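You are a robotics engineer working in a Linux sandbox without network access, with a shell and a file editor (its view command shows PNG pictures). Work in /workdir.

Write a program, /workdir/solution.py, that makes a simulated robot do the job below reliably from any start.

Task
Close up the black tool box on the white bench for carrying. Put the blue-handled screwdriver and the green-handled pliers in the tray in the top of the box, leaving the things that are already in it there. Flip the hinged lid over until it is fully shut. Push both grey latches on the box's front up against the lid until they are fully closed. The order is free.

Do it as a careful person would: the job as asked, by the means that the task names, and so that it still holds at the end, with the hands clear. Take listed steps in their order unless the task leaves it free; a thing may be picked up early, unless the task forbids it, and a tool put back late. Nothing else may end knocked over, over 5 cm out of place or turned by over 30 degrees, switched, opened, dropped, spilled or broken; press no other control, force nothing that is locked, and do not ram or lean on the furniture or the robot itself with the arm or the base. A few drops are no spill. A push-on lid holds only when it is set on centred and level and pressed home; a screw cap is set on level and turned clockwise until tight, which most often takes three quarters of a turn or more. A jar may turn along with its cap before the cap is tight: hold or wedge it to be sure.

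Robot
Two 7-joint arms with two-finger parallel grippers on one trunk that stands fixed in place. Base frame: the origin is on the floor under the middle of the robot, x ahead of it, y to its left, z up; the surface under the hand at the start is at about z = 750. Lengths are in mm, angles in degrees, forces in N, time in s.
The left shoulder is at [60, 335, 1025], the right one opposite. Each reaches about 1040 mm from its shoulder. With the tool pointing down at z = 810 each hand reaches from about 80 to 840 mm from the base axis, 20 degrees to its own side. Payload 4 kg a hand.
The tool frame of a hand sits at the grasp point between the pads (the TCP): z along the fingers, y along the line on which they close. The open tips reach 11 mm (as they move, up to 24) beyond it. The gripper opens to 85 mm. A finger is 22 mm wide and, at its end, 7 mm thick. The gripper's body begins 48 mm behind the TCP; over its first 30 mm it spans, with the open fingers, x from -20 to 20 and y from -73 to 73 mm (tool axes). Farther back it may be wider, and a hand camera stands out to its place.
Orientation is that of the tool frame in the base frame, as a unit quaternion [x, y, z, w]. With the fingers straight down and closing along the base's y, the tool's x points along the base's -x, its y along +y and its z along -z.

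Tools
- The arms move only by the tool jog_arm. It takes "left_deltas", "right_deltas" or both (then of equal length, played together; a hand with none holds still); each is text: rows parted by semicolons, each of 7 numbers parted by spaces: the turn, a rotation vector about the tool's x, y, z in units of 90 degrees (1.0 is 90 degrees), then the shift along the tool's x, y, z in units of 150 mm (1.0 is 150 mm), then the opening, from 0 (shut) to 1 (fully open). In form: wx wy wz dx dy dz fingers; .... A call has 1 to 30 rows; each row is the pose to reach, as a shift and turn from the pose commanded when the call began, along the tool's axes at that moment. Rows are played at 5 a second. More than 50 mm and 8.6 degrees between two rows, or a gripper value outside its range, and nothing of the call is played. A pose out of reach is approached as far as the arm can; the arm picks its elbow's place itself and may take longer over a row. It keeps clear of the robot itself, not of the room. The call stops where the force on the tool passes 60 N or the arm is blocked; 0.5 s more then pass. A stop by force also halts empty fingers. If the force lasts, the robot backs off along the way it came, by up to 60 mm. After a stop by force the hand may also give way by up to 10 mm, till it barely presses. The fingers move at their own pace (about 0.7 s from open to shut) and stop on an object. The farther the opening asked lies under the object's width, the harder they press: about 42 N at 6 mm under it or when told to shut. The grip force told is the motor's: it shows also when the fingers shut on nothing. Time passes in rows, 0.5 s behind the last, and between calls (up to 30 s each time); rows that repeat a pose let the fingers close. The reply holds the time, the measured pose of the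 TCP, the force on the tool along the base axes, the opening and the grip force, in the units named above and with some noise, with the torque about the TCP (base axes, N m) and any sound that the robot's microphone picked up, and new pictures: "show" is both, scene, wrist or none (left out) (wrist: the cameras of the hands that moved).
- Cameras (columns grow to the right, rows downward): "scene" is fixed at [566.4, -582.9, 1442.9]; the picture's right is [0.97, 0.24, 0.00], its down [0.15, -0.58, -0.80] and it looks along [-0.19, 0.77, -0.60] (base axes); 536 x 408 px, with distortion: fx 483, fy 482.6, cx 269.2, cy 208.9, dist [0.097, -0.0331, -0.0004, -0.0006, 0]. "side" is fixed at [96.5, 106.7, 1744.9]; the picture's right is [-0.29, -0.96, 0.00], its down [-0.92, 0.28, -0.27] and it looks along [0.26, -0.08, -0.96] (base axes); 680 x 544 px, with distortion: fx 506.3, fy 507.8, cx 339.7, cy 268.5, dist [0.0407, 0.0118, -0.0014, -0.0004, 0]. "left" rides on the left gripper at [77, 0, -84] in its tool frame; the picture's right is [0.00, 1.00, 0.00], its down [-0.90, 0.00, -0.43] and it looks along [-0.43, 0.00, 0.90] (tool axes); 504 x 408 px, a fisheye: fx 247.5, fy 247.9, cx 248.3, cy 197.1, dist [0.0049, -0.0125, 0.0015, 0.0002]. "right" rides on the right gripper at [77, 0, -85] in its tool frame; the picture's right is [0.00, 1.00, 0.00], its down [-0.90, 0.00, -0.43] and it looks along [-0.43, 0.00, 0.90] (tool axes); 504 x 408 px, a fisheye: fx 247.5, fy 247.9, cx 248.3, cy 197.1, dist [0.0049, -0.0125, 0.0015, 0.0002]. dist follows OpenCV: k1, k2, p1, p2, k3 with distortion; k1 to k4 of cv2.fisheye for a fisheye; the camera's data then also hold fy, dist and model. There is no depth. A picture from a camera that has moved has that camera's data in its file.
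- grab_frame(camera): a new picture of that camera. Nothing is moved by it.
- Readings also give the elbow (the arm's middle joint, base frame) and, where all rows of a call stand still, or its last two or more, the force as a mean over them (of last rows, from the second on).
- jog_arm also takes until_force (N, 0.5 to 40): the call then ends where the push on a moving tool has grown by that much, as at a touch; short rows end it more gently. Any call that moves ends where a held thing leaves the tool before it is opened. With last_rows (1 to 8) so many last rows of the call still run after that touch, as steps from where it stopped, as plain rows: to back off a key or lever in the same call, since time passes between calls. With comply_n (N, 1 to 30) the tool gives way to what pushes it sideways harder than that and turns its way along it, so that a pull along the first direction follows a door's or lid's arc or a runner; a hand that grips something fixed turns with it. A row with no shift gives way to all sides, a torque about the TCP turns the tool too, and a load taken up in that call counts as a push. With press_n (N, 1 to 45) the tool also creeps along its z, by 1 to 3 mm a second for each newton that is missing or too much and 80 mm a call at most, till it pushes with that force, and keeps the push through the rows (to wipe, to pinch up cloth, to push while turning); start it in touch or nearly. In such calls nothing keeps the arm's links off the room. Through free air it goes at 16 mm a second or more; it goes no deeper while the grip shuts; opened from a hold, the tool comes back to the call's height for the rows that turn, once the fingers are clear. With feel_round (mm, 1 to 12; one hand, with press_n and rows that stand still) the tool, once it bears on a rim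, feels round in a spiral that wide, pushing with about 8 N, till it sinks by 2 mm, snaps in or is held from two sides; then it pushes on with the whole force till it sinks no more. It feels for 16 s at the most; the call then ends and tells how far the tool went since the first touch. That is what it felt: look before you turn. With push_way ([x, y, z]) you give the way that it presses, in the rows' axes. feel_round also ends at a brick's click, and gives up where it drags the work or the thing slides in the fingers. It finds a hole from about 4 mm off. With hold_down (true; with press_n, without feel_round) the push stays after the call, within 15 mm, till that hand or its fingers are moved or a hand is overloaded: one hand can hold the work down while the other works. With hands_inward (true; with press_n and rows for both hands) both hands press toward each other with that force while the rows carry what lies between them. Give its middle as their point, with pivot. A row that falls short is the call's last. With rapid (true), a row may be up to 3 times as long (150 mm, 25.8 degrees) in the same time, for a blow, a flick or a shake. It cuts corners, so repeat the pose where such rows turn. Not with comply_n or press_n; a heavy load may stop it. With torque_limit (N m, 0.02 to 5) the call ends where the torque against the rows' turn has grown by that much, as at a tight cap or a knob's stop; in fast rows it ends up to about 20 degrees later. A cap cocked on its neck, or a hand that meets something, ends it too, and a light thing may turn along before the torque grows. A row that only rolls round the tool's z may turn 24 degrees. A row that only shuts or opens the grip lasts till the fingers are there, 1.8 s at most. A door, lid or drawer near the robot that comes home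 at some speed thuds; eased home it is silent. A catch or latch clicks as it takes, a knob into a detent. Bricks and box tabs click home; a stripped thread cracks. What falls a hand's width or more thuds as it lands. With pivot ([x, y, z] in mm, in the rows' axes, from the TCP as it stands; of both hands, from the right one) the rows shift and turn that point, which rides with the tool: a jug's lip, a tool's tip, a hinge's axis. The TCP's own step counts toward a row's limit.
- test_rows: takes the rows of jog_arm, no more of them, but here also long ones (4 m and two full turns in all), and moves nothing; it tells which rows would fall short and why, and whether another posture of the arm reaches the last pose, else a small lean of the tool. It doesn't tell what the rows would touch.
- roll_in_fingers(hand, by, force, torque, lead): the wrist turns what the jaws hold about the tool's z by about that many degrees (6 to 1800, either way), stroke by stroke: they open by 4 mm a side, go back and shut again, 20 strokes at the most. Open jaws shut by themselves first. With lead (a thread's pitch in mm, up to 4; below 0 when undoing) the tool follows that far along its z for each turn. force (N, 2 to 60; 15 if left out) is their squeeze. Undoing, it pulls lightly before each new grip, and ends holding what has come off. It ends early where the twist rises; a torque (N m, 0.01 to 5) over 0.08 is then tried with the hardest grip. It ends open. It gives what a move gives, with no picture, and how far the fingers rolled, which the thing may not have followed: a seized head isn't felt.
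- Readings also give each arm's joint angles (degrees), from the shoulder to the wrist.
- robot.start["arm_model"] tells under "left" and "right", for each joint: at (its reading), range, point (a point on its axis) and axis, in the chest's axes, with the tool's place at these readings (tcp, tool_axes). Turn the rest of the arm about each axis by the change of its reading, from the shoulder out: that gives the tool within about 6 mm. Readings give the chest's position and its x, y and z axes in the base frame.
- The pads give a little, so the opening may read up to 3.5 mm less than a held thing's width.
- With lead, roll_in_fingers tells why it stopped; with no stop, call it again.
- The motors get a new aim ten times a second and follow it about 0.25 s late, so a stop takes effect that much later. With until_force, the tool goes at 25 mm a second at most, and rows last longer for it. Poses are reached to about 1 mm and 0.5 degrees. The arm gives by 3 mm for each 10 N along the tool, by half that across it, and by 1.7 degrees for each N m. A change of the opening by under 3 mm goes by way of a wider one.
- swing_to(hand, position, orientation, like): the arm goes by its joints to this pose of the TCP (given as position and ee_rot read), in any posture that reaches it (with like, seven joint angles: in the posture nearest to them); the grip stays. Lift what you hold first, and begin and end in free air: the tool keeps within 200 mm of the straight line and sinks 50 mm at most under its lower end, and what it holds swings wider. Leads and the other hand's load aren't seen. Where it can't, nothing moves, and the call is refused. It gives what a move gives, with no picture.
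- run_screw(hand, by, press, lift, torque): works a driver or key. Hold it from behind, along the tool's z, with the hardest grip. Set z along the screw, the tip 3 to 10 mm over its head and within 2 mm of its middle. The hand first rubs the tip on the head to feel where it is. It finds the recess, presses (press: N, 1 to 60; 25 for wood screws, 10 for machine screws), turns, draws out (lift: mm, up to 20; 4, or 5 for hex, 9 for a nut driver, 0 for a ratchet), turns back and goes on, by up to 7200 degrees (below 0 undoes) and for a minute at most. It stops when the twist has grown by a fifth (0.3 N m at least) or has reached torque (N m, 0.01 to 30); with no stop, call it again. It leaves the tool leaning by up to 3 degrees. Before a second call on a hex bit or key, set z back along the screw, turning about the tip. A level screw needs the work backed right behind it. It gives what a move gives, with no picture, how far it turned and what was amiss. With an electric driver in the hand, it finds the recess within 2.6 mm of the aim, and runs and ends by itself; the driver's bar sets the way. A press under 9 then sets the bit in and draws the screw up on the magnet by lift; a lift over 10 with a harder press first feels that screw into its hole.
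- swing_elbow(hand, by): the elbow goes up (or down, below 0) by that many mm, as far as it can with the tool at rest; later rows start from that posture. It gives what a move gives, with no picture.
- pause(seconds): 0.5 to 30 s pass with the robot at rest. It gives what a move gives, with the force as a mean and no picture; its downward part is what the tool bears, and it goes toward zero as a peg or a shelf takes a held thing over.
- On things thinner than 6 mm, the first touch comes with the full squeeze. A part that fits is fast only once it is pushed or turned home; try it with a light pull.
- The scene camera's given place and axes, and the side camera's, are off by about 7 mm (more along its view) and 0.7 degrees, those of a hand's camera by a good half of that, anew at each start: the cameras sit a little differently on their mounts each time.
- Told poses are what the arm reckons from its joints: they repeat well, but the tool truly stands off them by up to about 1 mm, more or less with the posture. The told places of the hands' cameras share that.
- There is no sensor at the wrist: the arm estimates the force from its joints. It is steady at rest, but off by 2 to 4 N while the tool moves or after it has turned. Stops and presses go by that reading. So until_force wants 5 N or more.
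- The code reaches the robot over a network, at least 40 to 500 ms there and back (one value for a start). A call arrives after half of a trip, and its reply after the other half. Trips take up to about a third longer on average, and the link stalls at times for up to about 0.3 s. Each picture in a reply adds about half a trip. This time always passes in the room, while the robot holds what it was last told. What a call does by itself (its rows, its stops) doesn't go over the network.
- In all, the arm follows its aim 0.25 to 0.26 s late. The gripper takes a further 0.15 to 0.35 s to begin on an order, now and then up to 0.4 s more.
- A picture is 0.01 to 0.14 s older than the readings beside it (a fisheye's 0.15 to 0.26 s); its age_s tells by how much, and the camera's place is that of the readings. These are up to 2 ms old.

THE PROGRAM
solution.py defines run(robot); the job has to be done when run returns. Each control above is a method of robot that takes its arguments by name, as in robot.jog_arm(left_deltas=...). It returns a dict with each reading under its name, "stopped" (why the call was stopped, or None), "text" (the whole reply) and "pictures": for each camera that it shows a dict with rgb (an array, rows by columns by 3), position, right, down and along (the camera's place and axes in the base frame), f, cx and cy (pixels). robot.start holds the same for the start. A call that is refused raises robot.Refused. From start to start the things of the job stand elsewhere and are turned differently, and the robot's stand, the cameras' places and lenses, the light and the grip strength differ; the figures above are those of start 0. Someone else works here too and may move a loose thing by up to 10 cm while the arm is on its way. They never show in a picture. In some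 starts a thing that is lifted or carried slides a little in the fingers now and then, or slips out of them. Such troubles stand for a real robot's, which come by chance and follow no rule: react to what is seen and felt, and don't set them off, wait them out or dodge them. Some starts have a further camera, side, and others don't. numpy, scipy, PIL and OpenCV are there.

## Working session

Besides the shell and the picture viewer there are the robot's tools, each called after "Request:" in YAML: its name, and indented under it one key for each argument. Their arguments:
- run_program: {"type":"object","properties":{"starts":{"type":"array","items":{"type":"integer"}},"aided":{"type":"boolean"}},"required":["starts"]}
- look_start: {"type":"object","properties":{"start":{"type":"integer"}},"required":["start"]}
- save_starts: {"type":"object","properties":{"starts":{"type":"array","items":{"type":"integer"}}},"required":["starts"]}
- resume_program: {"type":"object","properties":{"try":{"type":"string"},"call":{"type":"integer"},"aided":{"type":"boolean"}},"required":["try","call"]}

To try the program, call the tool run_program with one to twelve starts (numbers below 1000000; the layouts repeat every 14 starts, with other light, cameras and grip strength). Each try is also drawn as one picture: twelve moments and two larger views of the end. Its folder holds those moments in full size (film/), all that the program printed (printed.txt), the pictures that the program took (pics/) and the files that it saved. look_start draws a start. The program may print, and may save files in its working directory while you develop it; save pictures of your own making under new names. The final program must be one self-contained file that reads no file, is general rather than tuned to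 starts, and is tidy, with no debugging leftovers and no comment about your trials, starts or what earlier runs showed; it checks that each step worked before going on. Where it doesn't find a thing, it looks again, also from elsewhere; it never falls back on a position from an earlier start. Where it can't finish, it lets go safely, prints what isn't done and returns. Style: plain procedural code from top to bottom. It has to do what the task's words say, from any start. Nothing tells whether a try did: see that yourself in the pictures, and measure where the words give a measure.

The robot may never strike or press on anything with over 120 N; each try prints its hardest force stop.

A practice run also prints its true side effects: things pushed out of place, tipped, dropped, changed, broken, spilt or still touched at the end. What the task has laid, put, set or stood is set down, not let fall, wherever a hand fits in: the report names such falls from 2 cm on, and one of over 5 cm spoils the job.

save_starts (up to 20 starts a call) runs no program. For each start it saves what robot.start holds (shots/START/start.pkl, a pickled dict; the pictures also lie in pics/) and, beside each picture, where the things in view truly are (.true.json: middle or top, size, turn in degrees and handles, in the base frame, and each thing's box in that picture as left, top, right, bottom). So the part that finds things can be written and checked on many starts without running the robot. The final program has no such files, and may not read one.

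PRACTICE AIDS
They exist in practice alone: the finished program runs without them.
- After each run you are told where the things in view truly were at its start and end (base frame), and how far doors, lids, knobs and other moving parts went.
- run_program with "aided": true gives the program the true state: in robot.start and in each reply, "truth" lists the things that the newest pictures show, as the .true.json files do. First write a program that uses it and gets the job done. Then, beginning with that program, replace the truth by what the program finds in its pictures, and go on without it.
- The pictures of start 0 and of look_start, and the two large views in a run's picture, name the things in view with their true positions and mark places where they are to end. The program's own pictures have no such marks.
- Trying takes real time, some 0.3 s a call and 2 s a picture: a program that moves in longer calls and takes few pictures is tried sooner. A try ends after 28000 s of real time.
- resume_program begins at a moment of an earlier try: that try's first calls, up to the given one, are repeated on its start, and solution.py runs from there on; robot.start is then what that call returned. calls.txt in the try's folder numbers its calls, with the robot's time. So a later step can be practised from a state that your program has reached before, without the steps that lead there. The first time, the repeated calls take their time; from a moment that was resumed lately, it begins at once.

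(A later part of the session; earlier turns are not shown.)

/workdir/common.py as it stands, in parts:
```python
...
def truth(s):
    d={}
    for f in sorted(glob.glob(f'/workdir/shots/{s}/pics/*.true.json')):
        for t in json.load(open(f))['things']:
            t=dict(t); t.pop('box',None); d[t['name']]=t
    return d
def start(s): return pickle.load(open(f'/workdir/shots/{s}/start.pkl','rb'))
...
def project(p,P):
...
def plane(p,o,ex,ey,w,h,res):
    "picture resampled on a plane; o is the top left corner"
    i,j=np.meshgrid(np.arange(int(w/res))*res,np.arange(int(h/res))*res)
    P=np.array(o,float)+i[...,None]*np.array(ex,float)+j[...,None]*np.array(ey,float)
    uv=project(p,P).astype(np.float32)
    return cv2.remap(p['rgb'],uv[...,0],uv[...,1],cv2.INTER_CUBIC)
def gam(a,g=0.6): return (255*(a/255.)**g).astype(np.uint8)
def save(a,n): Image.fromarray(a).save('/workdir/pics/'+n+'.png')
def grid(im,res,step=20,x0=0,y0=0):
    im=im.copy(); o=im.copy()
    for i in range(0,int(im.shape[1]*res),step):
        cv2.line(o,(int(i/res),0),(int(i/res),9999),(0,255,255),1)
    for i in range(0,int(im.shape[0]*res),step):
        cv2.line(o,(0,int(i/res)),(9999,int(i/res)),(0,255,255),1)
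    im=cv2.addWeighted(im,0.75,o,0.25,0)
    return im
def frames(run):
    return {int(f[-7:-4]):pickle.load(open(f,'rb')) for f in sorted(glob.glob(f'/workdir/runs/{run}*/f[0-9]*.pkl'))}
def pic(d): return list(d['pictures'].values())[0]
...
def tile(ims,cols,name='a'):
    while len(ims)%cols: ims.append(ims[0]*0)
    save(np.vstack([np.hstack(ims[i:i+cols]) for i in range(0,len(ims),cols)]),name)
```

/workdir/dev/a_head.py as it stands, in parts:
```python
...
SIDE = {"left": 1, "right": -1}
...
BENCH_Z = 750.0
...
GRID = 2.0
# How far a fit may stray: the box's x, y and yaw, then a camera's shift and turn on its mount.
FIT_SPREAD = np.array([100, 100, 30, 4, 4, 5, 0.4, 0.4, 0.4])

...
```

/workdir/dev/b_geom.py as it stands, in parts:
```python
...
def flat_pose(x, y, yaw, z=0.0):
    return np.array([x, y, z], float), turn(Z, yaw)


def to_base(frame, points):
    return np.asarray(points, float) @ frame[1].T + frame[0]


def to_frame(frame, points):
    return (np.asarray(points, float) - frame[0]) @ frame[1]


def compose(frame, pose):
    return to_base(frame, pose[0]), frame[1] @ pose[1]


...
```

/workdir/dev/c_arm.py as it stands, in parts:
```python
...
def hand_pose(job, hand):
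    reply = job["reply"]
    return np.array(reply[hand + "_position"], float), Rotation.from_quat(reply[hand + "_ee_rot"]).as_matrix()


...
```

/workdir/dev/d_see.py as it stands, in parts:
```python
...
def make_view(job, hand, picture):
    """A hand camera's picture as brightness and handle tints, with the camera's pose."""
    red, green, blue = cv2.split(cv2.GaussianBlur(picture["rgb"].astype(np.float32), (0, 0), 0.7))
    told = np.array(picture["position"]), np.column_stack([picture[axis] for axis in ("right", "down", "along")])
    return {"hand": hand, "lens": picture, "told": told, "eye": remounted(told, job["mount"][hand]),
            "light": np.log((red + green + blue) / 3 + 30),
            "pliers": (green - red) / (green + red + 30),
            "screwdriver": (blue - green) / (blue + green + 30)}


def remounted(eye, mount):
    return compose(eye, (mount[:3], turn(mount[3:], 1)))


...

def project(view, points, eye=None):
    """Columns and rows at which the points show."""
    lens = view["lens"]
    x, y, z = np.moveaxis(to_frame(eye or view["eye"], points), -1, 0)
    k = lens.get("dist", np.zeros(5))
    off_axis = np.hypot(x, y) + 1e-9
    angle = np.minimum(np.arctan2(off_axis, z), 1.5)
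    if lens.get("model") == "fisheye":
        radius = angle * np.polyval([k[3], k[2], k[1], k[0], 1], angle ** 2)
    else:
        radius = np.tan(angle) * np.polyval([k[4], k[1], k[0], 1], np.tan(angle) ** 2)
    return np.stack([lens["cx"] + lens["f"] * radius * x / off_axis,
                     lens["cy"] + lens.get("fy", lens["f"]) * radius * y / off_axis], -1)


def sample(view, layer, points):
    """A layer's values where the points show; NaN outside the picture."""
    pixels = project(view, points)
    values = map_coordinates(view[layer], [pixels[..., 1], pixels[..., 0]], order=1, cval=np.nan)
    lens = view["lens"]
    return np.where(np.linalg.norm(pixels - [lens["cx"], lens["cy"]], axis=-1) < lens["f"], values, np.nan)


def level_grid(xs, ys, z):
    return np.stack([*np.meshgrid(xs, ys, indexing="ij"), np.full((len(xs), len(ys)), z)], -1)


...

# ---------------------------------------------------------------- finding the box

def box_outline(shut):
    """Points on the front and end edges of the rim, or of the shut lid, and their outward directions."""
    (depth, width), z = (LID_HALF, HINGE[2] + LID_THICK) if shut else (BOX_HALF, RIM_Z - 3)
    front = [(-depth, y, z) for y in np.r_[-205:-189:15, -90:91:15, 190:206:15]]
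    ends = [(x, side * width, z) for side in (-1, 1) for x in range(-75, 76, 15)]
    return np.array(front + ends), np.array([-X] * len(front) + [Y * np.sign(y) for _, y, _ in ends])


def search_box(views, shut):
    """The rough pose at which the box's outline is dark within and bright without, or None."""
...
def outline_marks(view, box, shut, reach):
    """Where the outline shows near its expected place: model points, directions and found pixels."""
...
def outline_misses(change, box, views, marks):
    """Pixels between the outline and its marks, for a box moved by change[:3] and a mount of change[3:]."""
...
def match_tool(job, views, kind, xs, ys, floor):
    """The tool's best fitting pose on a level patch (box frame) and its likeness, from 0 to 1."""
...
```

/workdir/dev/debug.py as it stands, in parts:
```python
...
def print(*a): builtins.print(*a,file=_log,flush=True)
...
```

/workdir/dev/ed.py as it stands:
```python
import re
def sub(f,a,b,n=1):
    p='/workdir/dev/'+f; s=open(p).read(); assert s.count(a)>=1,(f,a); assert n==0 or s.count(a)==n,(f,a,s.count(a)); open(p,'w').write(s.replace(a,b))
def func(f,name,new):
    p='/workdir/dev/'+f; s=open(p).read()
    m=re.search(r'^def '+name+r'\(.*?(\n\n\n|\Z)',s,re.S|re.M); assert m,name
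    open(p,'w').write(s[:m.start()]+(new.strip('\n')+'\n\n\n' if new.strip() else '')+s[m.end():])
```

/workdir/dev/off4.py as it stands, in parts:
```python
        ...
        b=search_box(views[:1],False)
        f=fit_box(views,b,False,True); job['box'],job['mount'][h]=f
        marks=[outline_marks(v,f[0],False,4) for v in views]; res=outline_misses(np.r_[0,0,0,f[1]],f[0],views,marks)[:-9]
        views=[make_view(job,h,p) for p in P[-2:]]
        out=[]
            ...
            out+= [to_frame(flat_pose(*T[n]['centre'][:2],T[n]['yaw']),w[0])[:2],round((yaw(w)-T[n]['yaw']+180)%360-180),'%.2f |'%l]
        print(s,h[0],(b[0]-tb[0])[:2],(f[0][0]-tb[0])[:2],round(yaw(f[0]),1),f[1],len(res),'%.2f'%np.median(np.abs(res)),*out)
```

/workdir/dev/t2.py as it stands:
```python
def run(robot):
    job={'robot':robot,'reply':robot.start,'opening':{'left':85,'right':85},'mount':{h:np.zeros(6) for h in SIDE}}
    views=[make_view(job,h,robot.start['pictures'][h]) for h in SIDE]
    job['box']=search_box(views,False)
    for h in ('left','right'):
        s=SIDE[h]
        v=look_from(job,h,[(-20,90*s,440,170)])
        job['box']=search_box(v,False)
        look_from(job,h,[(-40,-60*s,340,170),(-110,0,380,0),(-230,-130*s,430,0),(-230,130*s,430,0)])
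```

View /workdir/pics/a.png

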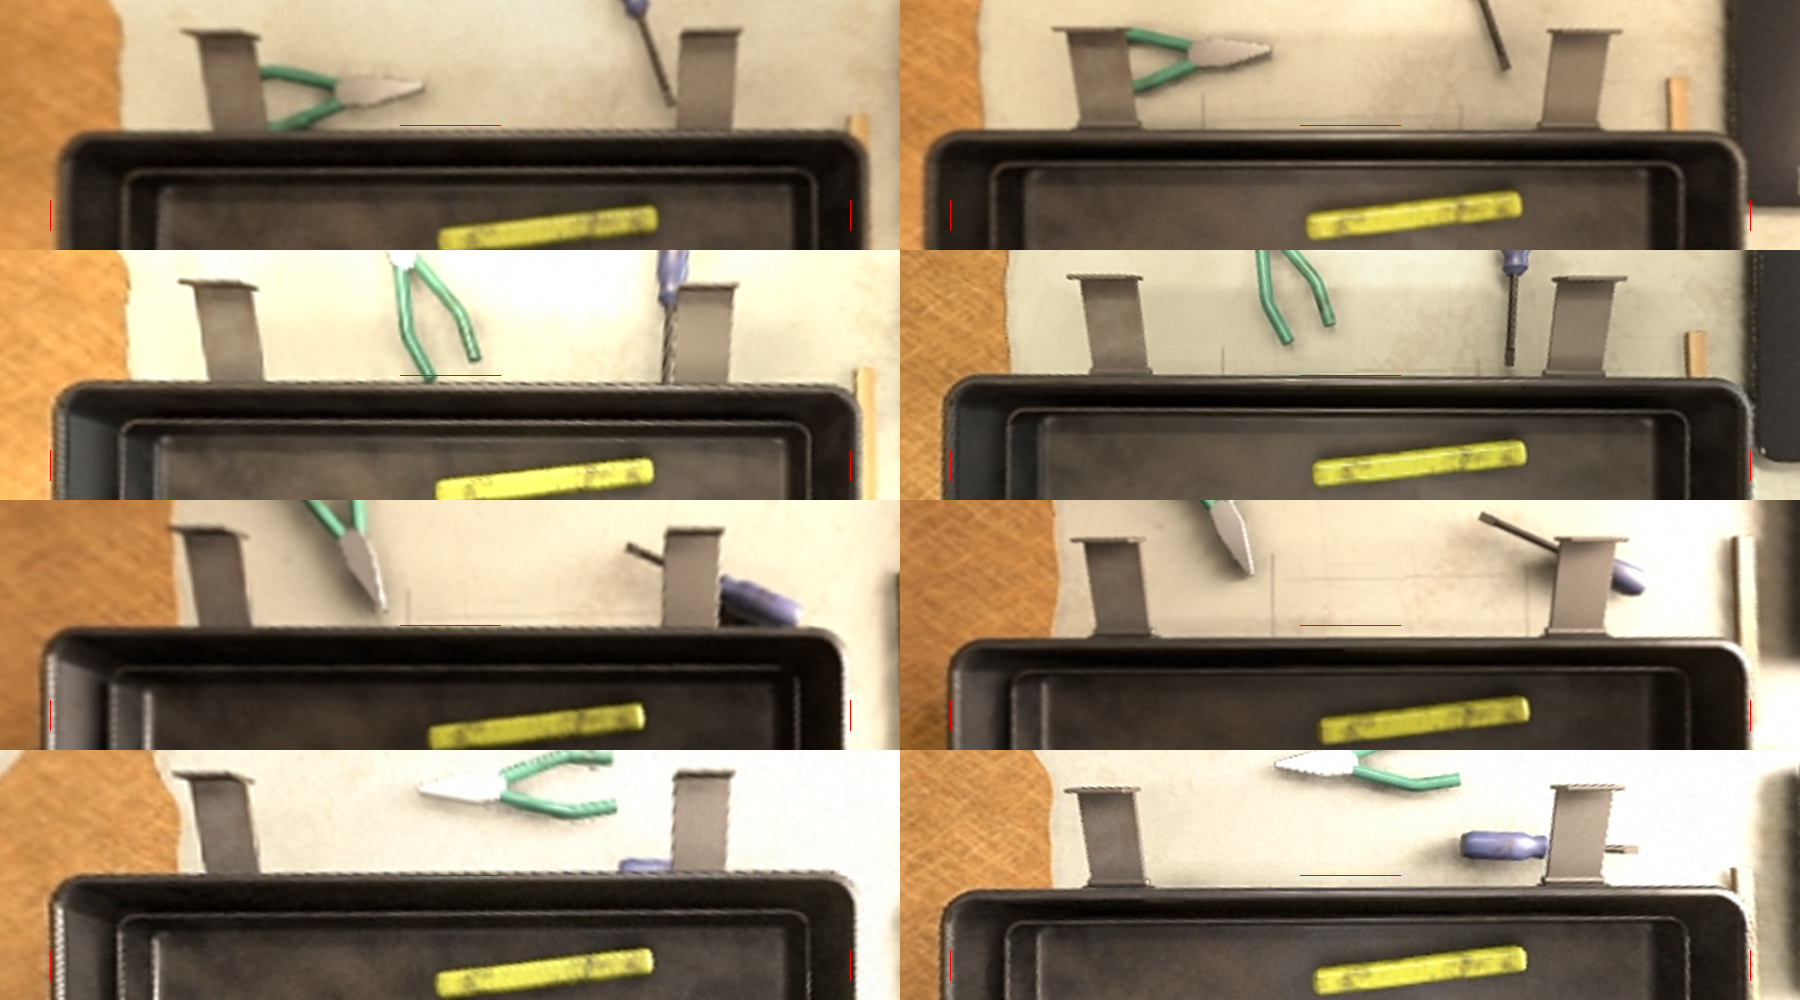

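```bash
cd /workdir/dev && python3 - <<'E'
from ed import *
sub('d_see.py','''# ---------------------------------------------------------------- finding the box
''','''def bench_features(view):
    """Distinct spots of the bench seen from straight above: where they seem to lie, and their looks."""
    points = level_grid(np.arange(150, 850, GRID), np.arange(-700, 700, GRID), BENCH_Z)
    light = np.exp(sample(view, "light", points)) - 30
    inside = cv2.erode(np.isfinite(light).astype(np.uint8), np.ones((15, 15)))
    picture = np.clip(np.nan_to_num(light), 0, 255).astype(np.uint8)
    spots, looks = cv2.SIFT_create(contrastThreshold=0.012).detectAndCompute(picture, inside)
    return np.array([points[0, 0] + [GRID * spot.pt[1], GRID * spot.pt[0], 0] for spot in spots]), looks


def fit_mount(views):
    """The shift and turn of a hand camera on its mount that make its views of the bench agree."""
    pairs = []
    features = [(view, *bench_features(view)) for view in views]
    for (view_a, spots_a, looks_a), (view_b, spots_b, looks_b) in itertools.combinations(features, 2):
        if len(spots_a) and len(spots_b):
            matches = cv2.BFMatcher(crossCheck=True).match(looks_a, looks_b)
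            a, b = spots_a[[m.queryIdx for m in matches]], spots_b[[m.trainIdx for m in matches]]
            near = np.linalg.norm(a - b, axis=1) < 35
            pairs.append([(view["told"], to_frame(view["eye"], spots[near])) for view, spots in ((view_a, a), (view_b, b))])

    def on_bench(told, rays, mount):
        place, rot = remounted(told, mount)
        rays = rays @ rot.T
        return place[:2] + rays[:, :2] * (BENCH_Z + 1 - place[2]) / rays[:, 2:]

    def misses(mount):
        gaps = [(on_bench(*a, mount) - on_bench(*b, mount)).ravel() for a, b in pairs]
        return np.concatenate(gaps + [PW*mount / MOUNT_SPREAD])

    mount = np.zeros(6)
    for scale in (8, 3, 1):
        mount = least_squares(misses, mount, loss="cauchy", f_scale=scale, x_scale=MOUNT_SPREAD).x
    return mount,[len(a[1]) for a,b in pairs],np.median(np.abs(misses(mount)))


# ---------------------------------------------------------------- finding the box
''')
func('d_see.py','outline_marks','''
def outline_gaps(view, box, shut, reach):
    """The outline's points that show clearly against the bench, their directions, and how far out they show."""
    points, outward = box_outline(shut)
    offsets = np.arange(-reach - 2, reach + 2.1, 0.5)
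    light = np.exp(sample(view, "light", to_base(box, points[:, None] + offsets[:, None] * outward[:, None])))
    rise = np.nan_to_num((light[:, 8:] - light[:, :-8]) / light.max(1, keepdims=True))
    weight = np.maximum(rise - 0.8 * rise.max(1, keepdims=True), 1e-9)
    against_bench = ((to_frame(box, view["eye"][0]) - points) * outward).sum(1) < 15
    clear = against_bench & (rise.max(1) > 0.12)
    return points[clear], outward[clear], (weight @ offsets[4:-4] / weight.sum(1))[clear]
''')
func('d_see.py','outline_misses','')
func('d_see.py','fit_box','''
def fit_box(views, box, shut):
    """Refine a rough pose of the box. None if its outline isn't there."""
    for reach in (18, 9, 5):
        points, outward, gaps = map(np.concatenate, zip(*(outline_gaps(view, box, shut, reach) for view in views)))
        if min(np.abs(outward[:, :2]).sum(0)) < 6:
            return None
        effect = np.column_stack([outward[:, :2], np.radians(np.cross(points, outward)[:, 2])])
        fit = least_squares(lambda change: effect @ change - gaps, np.zeros(3), loss="soft_l1")
        box = compose(box, flat_pose(*fit.x))
    return box if (np.abs(fit.fun) < 3).sum() >= 16 else None
''')
sub('a_head.py','''# How far a fit may stray: the box's x, y and yaw, then a camera's shift and turn on its mount.
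FIT_SPREAD = np.array([100, 100, 30, 4, 4, 5, 0.4, 0.4, 0.4])''','''MOUNT_SPREAD = np.array([3, 3, 4, 0.3, 0.3, 0.3])
PW=1''')
E
cd ..; cat dev/a_head.py dev/b_geom.py dev/c_arm.py dev/d_see.py dev/t2.py > solution.py
python3 - <<'E'
s=open('dev/off4.py').read()
s=s.replace('''        f=fit_box(views,b,False,True); job['box'],job['mount'][h]=f
        marks=[outline_marks(v,f[0],False,4) for v in views]; res=outline_misses(np.r_[0,0,0,f[1]],f[0],views,marks)[:-9]
''','''        m,n,res=fit_mount([make_view(job,h,p) for p in [P[0],P[-3],C.start(s)['pictures'][h]]]); job['mount'][h]=m
        job['box']=fit_box([make_view(job,h,p) for p in (P[0],P[-3])],b,False); f=job['box'],m
''').replace('len(res)','n')
open('dev/off4.py','w').write(s)
E
time python3 dev/off4.py
```

```text
0 l [2. 5.] [ 2.1 10.8] 5.7 [-16.4  -8.    9.3   0.3   4.   -5.2] blue screwdriver 6.34 [  2. -23.] 6 0.76 | [-32.1 -12.8] 5 0.79 |
0 r [2. 5.] [ 5.7 -2.6] 0.8 [ 1.4 -2.9  7.8 -0.1  0.2 -0.1] blue screwdriver 1.31 [ 0.8 -1.6] 0 0.86 | [ 0.1 -1.8] -1 0.94 |
10 l [10.5  0. ] [9.5 6.9] 3.4 [-14.2  -2.9  18.    1.4   2.   -1.7] blue screwdriver 6.31 [7.6 8.1] 10 0.63 | [-7.8  7.9] -1 0.80 |
10 r [10.5  0. ] [ 4.  -2.1] 0.1 [ 0.7 -0.5 -5.3 -0.2  0.  -0.1] blue screwdriver 0.92 [ 1.  -0.3] 0 0.87 | [-0.3 -0.4] -1 0.96 |
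11 l [2. 1.] [  5.1 -11. ] 0.2 [ 3.8 -6.6 10.6 -0.1  0.  -0. ] blue screwdriver 2.86 [-3.5  0.2] 1 0.88 | [-0.3  4.8] 5 0.83 |
11 r [12.  1.] [ 5.  -3.9] -0.7 [-1.3  3.2  0.2  0.  -0.2 -0.4] blue screwdriver 0.94 [1.9 0.7] 0 0.92 | [-3.   0.7] 0 0.79 |
13 l [12.  5.] [12.1 13.6] 1.6 [-9.8  3.6 21.7  1.2  1.9 -2.4] blue screwdriver 5.43 [-0.2 10. ] 7 0.76 | [ -5.7 -12.9] 0 0.85 |
13 r [ 2. -5.] [ 7.5 -2.9] 0.3 [ 3.2 -0.9 -0.3 -0.2 -0.2  0.3] blue screwdriver 1.55 [0.6 1.1] 1 0.91 | [-0.2 -1. ] -1 0.91 |
17 l [1.5 0. ] [ 4.8 -3.7] -0.1 [-1.2 -6.9  0.9 -0.5 -0.  -0.2] blue screwdriver 2.44 [ 1.  -0.9] 0 0.87 | [1.8 1.2] 2 0.87 |
17 r [ 1.5 10. ] [3.8 2.7] -0.5 [ 2.4 -4.5  3.2  0.1  0.3 -0.1] blue screwdriver 1.08 [0.9 1.2] 0 0.90 | [-5.   0.3] 1 0.86 |
18 l [-2.5  0. ] [ 4.8 -4.3] 1.4 [ 3.2  0.2  9.6  1.   0.3 -1. ] blue screwdriver 3.05 [3.1 1.4] 2 0.82 | [-82.8   2. ] -175 0.86 |
18 r [7.5 0. ] [5.6 2.1] -1.0 [ 1.7 -1.  -2.9  0.1 -0.3 -0.2] blue screwdriver 0.56 [1. 1.] 0 0.91 | [ 1.8 -1.4] 0 0.83 |
21 l [12. 10.] [ 7.3 -5.3] -4.5 [-16.4 -17.4  -1.7  -2.    1.1  -0.2] blue screwdriver 5.93 [7.5 9.5] 1 0.84 | [-10.9  -9.8] -1 0.86 |
21 r [2. 0.] [ 2.4 -1.8] 0.2 [-0.1 -2.7 -1.5  0.3 -0.   0.1] blue screwdriver 0.55 [ 0.9 -1.5] 0 0.89 | [0.  0.5] -2 0.92 |
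32 l [-2.5  0. ] [ 3.2 -0.5] 0.3 [-0.9 -1.6  0.8  0.9  0.1  0.2] blue screwdriver 1.83 [-0.2  0.3] 1 0.91 | [1.9 2.1] 0 0.89 |
32 r [  7.5 -10. ] [ 4.1 -2.5] -0.4 [ 1.3  2.9 -3.4  0.  -0.2 -0.2] blue screwdriver 1.14 [1.2 0.2] 0 0.90 | [0.8 0.6] 0 0.94 |
real	0m36.229s
user	0m36.134s
sys	0m1.810s
```

```bash
cd /workdir && python3 -c "
from common import *
E=[]
for s in range(40):
  for h in ('left','right'):
    st=start(s); p=st['pictures'][h]; R=Rot.from_quat(st[h+'_ee_rot']).as_matrix()
    E.append([*(R.T@(p['position']-st[h+'_position'])),*(R.T@p['along']),st[h+'_opening']])
print(np.mean(E,0).round(3),np.std(E,0).round(3))
ims=[]
for s,h in ((0,'left'),(17,'right'),(18,'right'),(11,'left')):
    F=[d for d in frames(f'005_start{s}').values() if h in d['pictures']]
    im=np.max([pic(d)['rgb'] for d in F[:1]+F[2:]],0); d=F[-1]
    R=Rot.from_quat(d[h+'_ee_rot']).as_matrix()
    k=3; im=cv2.resize(im,None,fx=k,fy=k,interpolation=cv2.INTER_CUBIC)
    P=np.array([(x,sg*y,z) for x in(-11,11) for y in (42.6,50) for z in (11,-26.5) for sg in (-1,1)])@R.T+d[h+'_position']
    for u in project(pic(d),P): cv2.circle(im,(int(u[0]*k+k/2),int(u[1]*k+k/2)),2,(255,0,0),-1)
    ims.append(im[200*k:350*k,90*k:410*k])
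tile(ims,2)
"
```

```text
[ 7.6811e+01 -5.0000e-03 -8.4404e+01 -4.3000e-01 -0.0000e+00  9.0300e-01
  8.5175e+01] [0.443 0.371 0.254 0.001 0.001 0.    0.089]
```

View /workdir/pics/a.png

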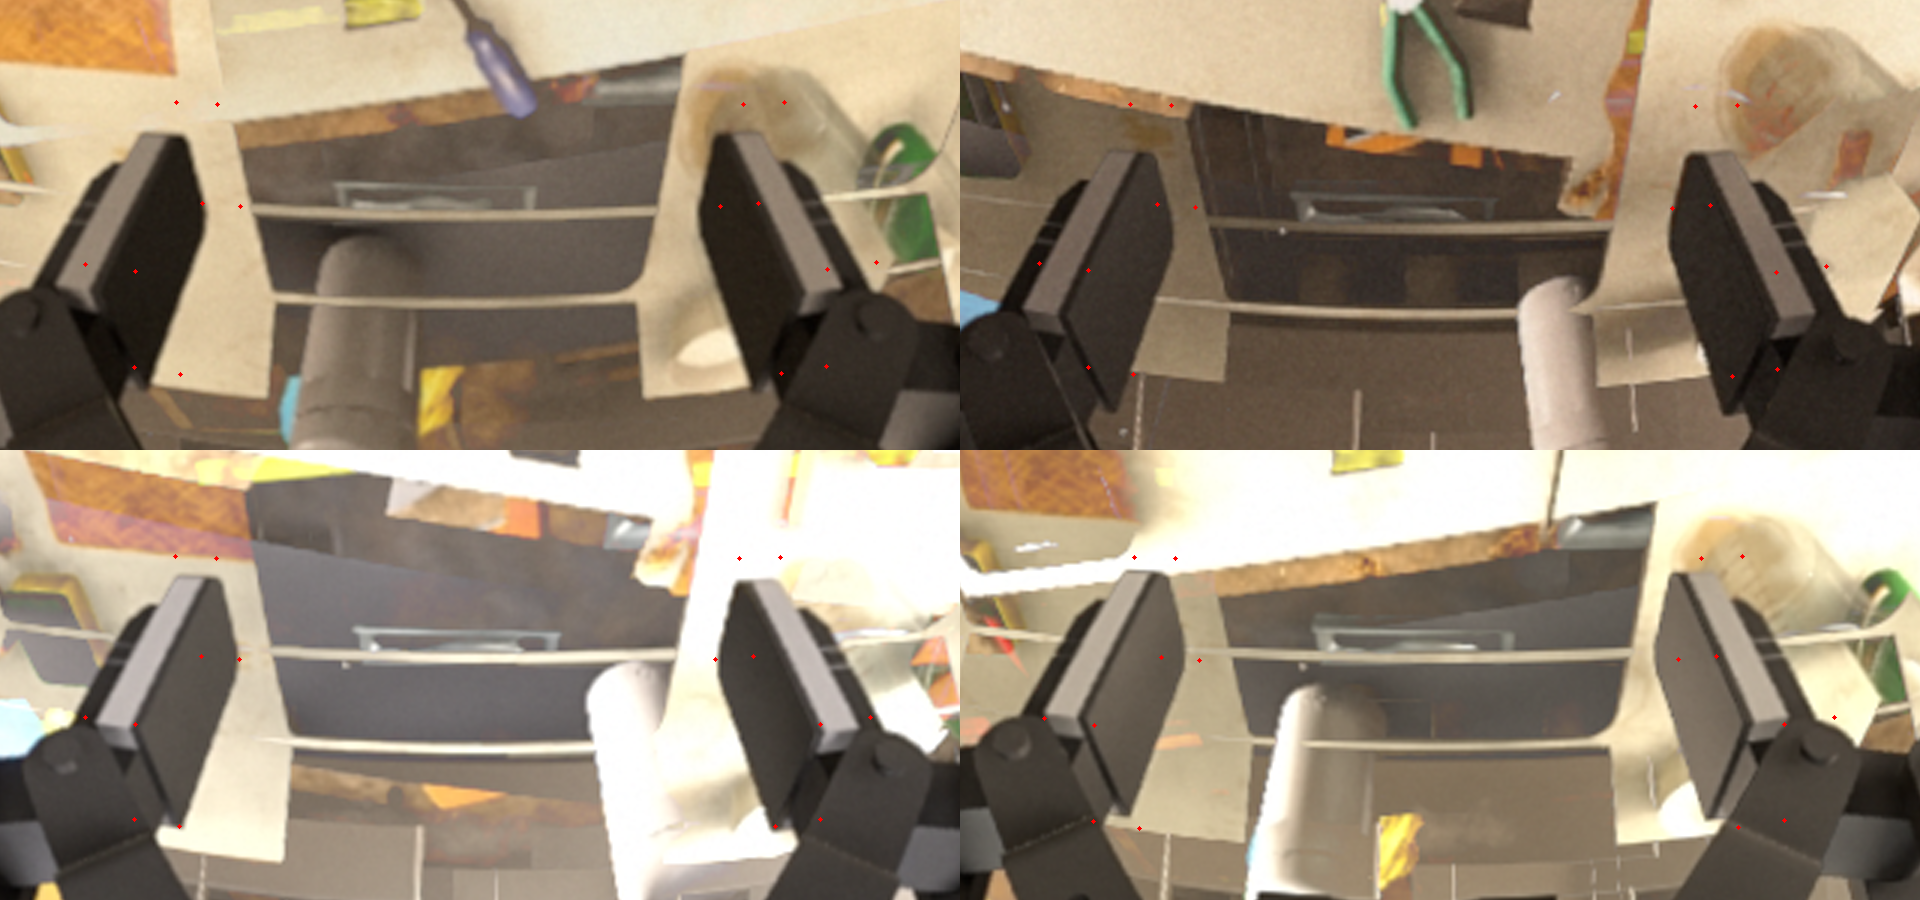

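```bash
cd /workdir/dev && python3 - <<'E'
from ed import *
func('d_see.py','bench_features','')
func('d_see.py','fit_mount','''
def fit_mount(view, pose):
    """How far a hand's camera sits from its told place, judged by the light flanks of its open pads."""
    (inner, outer), (rear, tip) = PAD_FLANK
    edges = ([((11, inner, z), Y) for z in np.linspace(rear + 2, tip - 4, 10)]
             + [((11, outer, z), -Y) for z in np.linspace(rear + 2, tip - 14, 6)]
             + [((11, y, rear), Z) for y in np.linspace(inner + 1.5, outer - 1, 6)])
    points, lighter = (np.vstack([part, part * [1, -1, 1]]) for part in np.moveaxis(np.array(edges), 1, 0))
    shift = np.zeros(3)
    for step, gap in ((1.0, 1.5), (0.2, 1.0)):
        shifts = shift + step * np.array(list(itertools.product(range(-12, 13), repeat=3)))
        light, dark = (sample(view, "light", to_base(pose, points + way * lighter - shifts[:, None]))
                       for way in (gap, -gap))
        scores = np.tanh(2 * (light - dark)).mean(1)
        shift = shifts[scores.argmax()]
    return view["eye"][1].T @ pose[1] @ shift, shift, scores.max()
''')
func('d_see.py','remounted','')
sub('d_see.py','"hand": hand, "lens": picture, "told": told, "eye": remounted(told, job["mount"][hand]),','"lens": picture, "eye": (to_base(told, job["mount"][hand]), told[1]),')
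sub('d_see.py','def project(view, points, eye=None)','def project(view, points)')
sub('d_see.py','eye or view["eye"]','view["eye"]')
sub('a_head.py','''MOUNT_SPREAD = np.array([3, 3, 4, 0.3, 0.3, 0.3])
PW=1''','''PAD_FLANK = (44.0, 50.5), (-30.0, 7.0)''')
E
cd ..; cat dev/a_head.py dev/b_geom.py dev/c_arm.py dev/d_see.py dev/t2.py > solution.py
cat > dev/off5.py <<'E'
import sys,time,glob,os; sys.path.insert(0,'/workdir')
import common as C
from solution import *
np.set_printoptions(precision=1,suppress=True,linewidth=200)
job={'mount':{h:np.zeros(3) for h in SIDE}}
E=[];ims=[]
for s in range(40):
    st=C.start(s)
    for h in SIDE:
        pose=hand_pose({'reply':st},h)
        m,sh,sc=fit_mount(make_view(job,h,st['pictures'][h]),pose); E.append([*sh,sc*10])
        p=dict(st['pictures'][h]); p['position']=p['position']+pose[1]@sh
        ims.append(np.hstack([C.plane(p,to_base(pose,[11,y,20]),pose[1][:,1],-pose[1][:,2],40,60,0.125) for y in (-65,25)]))
        if os.path.exists(f'runs/005_start{s}'):
            F=[d for d in C.frames(f'005_start{s}').values() if h in d['pictures']]
            print(s,h,sh,*[fit_mount(make_view(job,h,C.pic(d)),hand_pose({'reply':d},h))[1]-sh for d in F])
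print(np.mean(E,0),np.std(E,0),np.min(E,0),np.max(E,0))
m=C.grid(C.gam(np.mean(ims,0)),0.125,5)
sm=[cv2.resize(C.gam(i),(80,60),interpolation=cv2.INTER_AREA) for i in ims]
C.save(np.hstack([m,np.vstack([np.hstack(sm[i:i+10]) for i in range(0,80,10)])]),'a')
E
python3 dev/off5.py
```

```text
0 left [ 2.4  4.8 -1.6] [-0.6 -1.4  0. ] [-1.  -0.8  0.4] [-0.4  0.   0.2] [-0.2  0.   0.4] [0.  0.2 0.4]
0 right [1.6 1.  3. ] [-2.  -0.2 -0.2] [-1.6 -0.2  0. ] [-0.2  0.   0.2] [0.2 0.6 0.2]
10 left [-0.8  2.6 -1.2] [-0.2 -0.6  0. ] [-0.4 -0.6  0.4] [-0.4 -0.2 -0.2] [ 0.  -0.2 -0.2] [-0.2 -0.2  0. ]
10 right [ 4.2  0.  -8.2] [-0.8 -0.6 -0.2] [-0.6 -0.8  0. ] [0.  0.6 0. ] [-0.2  0.2  0. ] [-0.2  0.2  0. ]
11 left [ 3.8  3.8 -7.6] [ 0.  -1.2  1.2] [-0.2 -0.8  2.6] [-0.2 -0.4  0.4] [ 0.2 -0.4  0.2] [-0.2  0.   0. ]
11 right [-0.8 -1.8 -5.6] [-1.  -1.2  1. ] [-1.2 -1.6  2. ] [-0.6 -0.2  0.2] [-0.2 -0.6  0.4] [-0.4 -0.2  0.2]
13 left [-1.4  5.2 -3.2] [-0.2 -0.6 -0.4] [-0.2 -0.8 -0.4] [ 0.2  0.2 -0.8] [0. 0. 0.] [ 0.  -0.2 -0.2]
13 right [ 3.   1.8 -3.8] [-1.4 -0.6 -0.4] [-1.  -0.6 -0.2] [ 0.2 -0.2  0.2] [ 0.  -0.2 -0.4] [0.2 0.  0. ]
17 left [ 5.4 -1.6 -6.2] [-0.6  0.   0.4] [-0.6 -0.2  1.4] [ 0.4  0.4 -0.4] [ 0.2  0.2 -0.2] [ 0.   0.4 -0.2]
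17 right [3.4 2.  1.6] [-0.2  0.6  0.6] [0.  0.6 2. ] [ 0.4  0.4 -0.2] [0.2 0.4 0. ] [0.  0.2 0.2]
18 left [ 4.2  2.4 -3.4] [1.  0.  0.4] [ 0.6 -0.2  0.6] [ 0.  -0.2 -0.2] [ 0.2  0.2 -0.4] [ 0.   0.2 -0.2]
18 right [ 2.4  0.2 -4.4] [ 1.4 -0.6  0.2] [ 1.2 -0.8  0.6] [ 0.2  0.2 -0.4] [ 0.4  0.  -0.2] [0.2 0.2 0.2]
21 left [-2.6  2.8 -3.8] [0.2 0.2 0.2] [-0.4  0.   0.6] [-0.2  0.  -0.2] [0.2 0.2 0.2] [0.  0.2 0.2]
21 right [ 4.  -1.4 -4. ] [1.2 0.  0. ] [0.6 0.2 0.8] [0.2 0.2 0.2] [ 0.2  0.  -0.2] [ 0.2 -0.2  0. ]
32 left [ 6.4 -2.4 -5.2] [0.2 1.2 0.4] [-0.2  0.6  0.8] [0.  0.4 0.2] [0.  0.2 0.2] [ 0.   0.4 -0.2]
32 right [-0.6 -0.4 -9.6] [ 0.6  0.4 -0.2] [0.4 0.8 0.4] [-0.4  0.2 -0.4] [-0.2  0.4 -0.2] [ 0.   0.2 -0.2]
[ 0.8  0.  -4.2  8.2] [3.2 2.6 4.  0.3] [ -7.4  -6.4 -14.    7.4] [7.8 6.4 8.2 9. ]
```

View /workdir/pics/a.png

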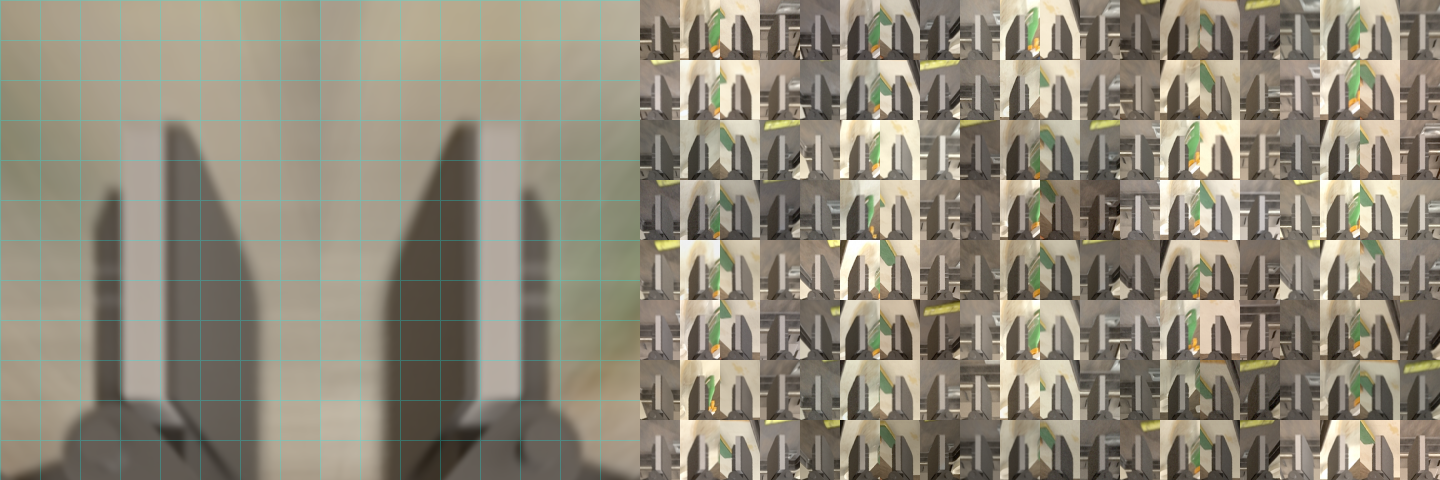

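```bash
cd /workdir/dev && python3 - <<'E'
from ed import *
sub('a_head.py','PAD_FLANK = (44.0, 50.5), (-30.0, 7.0)','PAD_FLANK = (44.2, 49.7), (-26.0, 9.0)')
sub('d_see.py','((1.0, 1.5), (0.2, 1.0))','((1.4, 1.5), (0.2, 1.0))')
E
cd ..; cat dev/a_head.py dev/b_geom.py dev/c_arm.py dev/d_see.py dev/t2.py > solution.py; python3 dev/off5.py | tail -1
cat > dev/off4.py <<'E'
import sys,time,glob,os; sys.path.insert(0,'/workdir')
import common as C
from solution import *
np.set_printoptions(precision=1,suppress=True)
yaw=lambda p: np.degrees(np.arctan2(p[1][1,0],p[1][0,0]))
for r in sorted(glob.glob('runs/005*')):
    s=int(r.split('start')[1]); F=C.frames(os.path.basename(r)); T=C.truth(s); st=C.start(s)
    p=T['tool box lid']['pivot']; tb=flat_pose((p[0]+T['left tool box latch']['pivot'][0])/2,p[1],0)
    job={'mount':{h:np.zeros(3) for h in SIDE},'reply':st}
    for h in SIDE:
        job['mount'][h]=fit_mount(make_view(job,h,st['pictures'][h]),hand_pose(job,h))[0]
        views=[make_view(job,h,d['pictures'][h]) for d in F.values() if h in d['pictures']]
        out=[]
        for v in (views[0],views[-3]):
            b=fit_box([v],search_box([v],False),False); out+=[(b[0]-tb[0])[:2],round(yaw(b),1)]
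        job['box']=b
        for k,n in (('pliers','green pliers'),('screwdriver','blue screwdriver')):
            lie,l=match_tool(job,views[-2:],k,np.arange(-480,120,GRID),np.arange(-500,500,GRID),BENCH_Z)
            w=compose(job['box'],lie)
            out+= ['|',to_frame(flat_pose(*T[n]['centre'][:2],T[n]['yaw']),w[0])[:2],round((yaw(w)-T[n]['yaw']+180)%360-180),'%.2f'%l]
        print(s,h[0],*out)
E
python3 dev/off4.py
```

```text
[0.4 0.  0.1 8.6] [3.2 2.6 4.  0.3] [-7.8 -6.4 -9.4  8. ] [ 7.4  6.2 13.4  9.1]
0 l [7.  3.2] -0.0 [ 6.3 -5.9] -0.3 | [-4.2  1.9] 0 0.92 | [-4.1 -3.8] -1 0.93
0 r [ 7.6 -1. ] 0.5 [7.2 0.3] 0.8 | [-0.7  1.4] 0 0.87 | [-2.  -2.2] -1 0.94
10 l [3.9 0.5] 0.1 [ 0.3 -2.3] 0.0 | [5.  0.5] 0 0.88 | [-0.9  3.3] -1 0.96
10 r [ 7.  -1.8] 0.1 [ 1.9 -1.1] -0.0 | [ 3.8 -0.4] 0 0.87 | [0.  1.8] -1 0.96
11 l [ 3.4 -1.1] 0.3 [ 0.4 -1.2] 0.2 | [ 0.6 -2.2] -1 0.90 | [-0.  1.] 1 0.92
11 r [ 7.5 -6.5] -0.8 [ 3. -1.] -0.9 | [ 0.1 -1.8] -2 0.91 | [-0.9 -1. ] 0 0.79
13 l [ 3.7 -0.6] -0.4 [6.1 1.4] -1.0 | [-0.7 -2.5] 0 0.89 | [1.  2.8] -1 0.93
13 r [ 8.2 -2.1] 0.8 [ 6.6 -2.2] 0.3 | [2.9 1.1] 1 0.92 | [-3.8 -2.1] -1 0.91
17 l [ 5.5 -1.3] -0.2 [ 1.9 -2. ] -0.3 | [-2.5 -0.9] 0 0.88 | [ 0.2 -0.9] 1 0.89
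17 r [4.7 2.9] -1.2 [ 3.3 -0.8] -0.4 | [-0.4 -0.8] 0 0.90 | [-1.2  2.1] 1 0.87
18 l [1.1 1.3] 0.3 [ 4.6 -0.7] -0.8 | [2.7 1.6] 1 0.89 | [ 0.1 -0.5] 0 0.91
18 r [ 6.2 -2.2] -1.1 [5.  2.7] -1.4 | [-0.5  2.1] 1 0.91 | [ 3.3 -2. ] 0 0.84
21 l [ 3.7 -1. ] -0.1 [1.3 1. ] -0.3 | [ 4.5 -2.2] 0 0.90 | [-3.7  2.1] -2 0.87
21 r [ 1.1 -0.9] 0.4 [ 3.  -1.9] 0.3 | [0.2 1.1] 0 0.91 | [-0.6 -1.7] -2 0.93
32 l [2.  2.2] 0.6 [ 5.  -2.8] -0.1 | [3.1 2. ] 1 0.90 | [ 0.7 -0.4] 0 0.90
32 r [ 3.6 -4. ] -0.4 [ 4.6 -1.4] -0.7 | [0.4 0.5] 0 0.90 | [ 3.2 -0.1] 0 0.93
```

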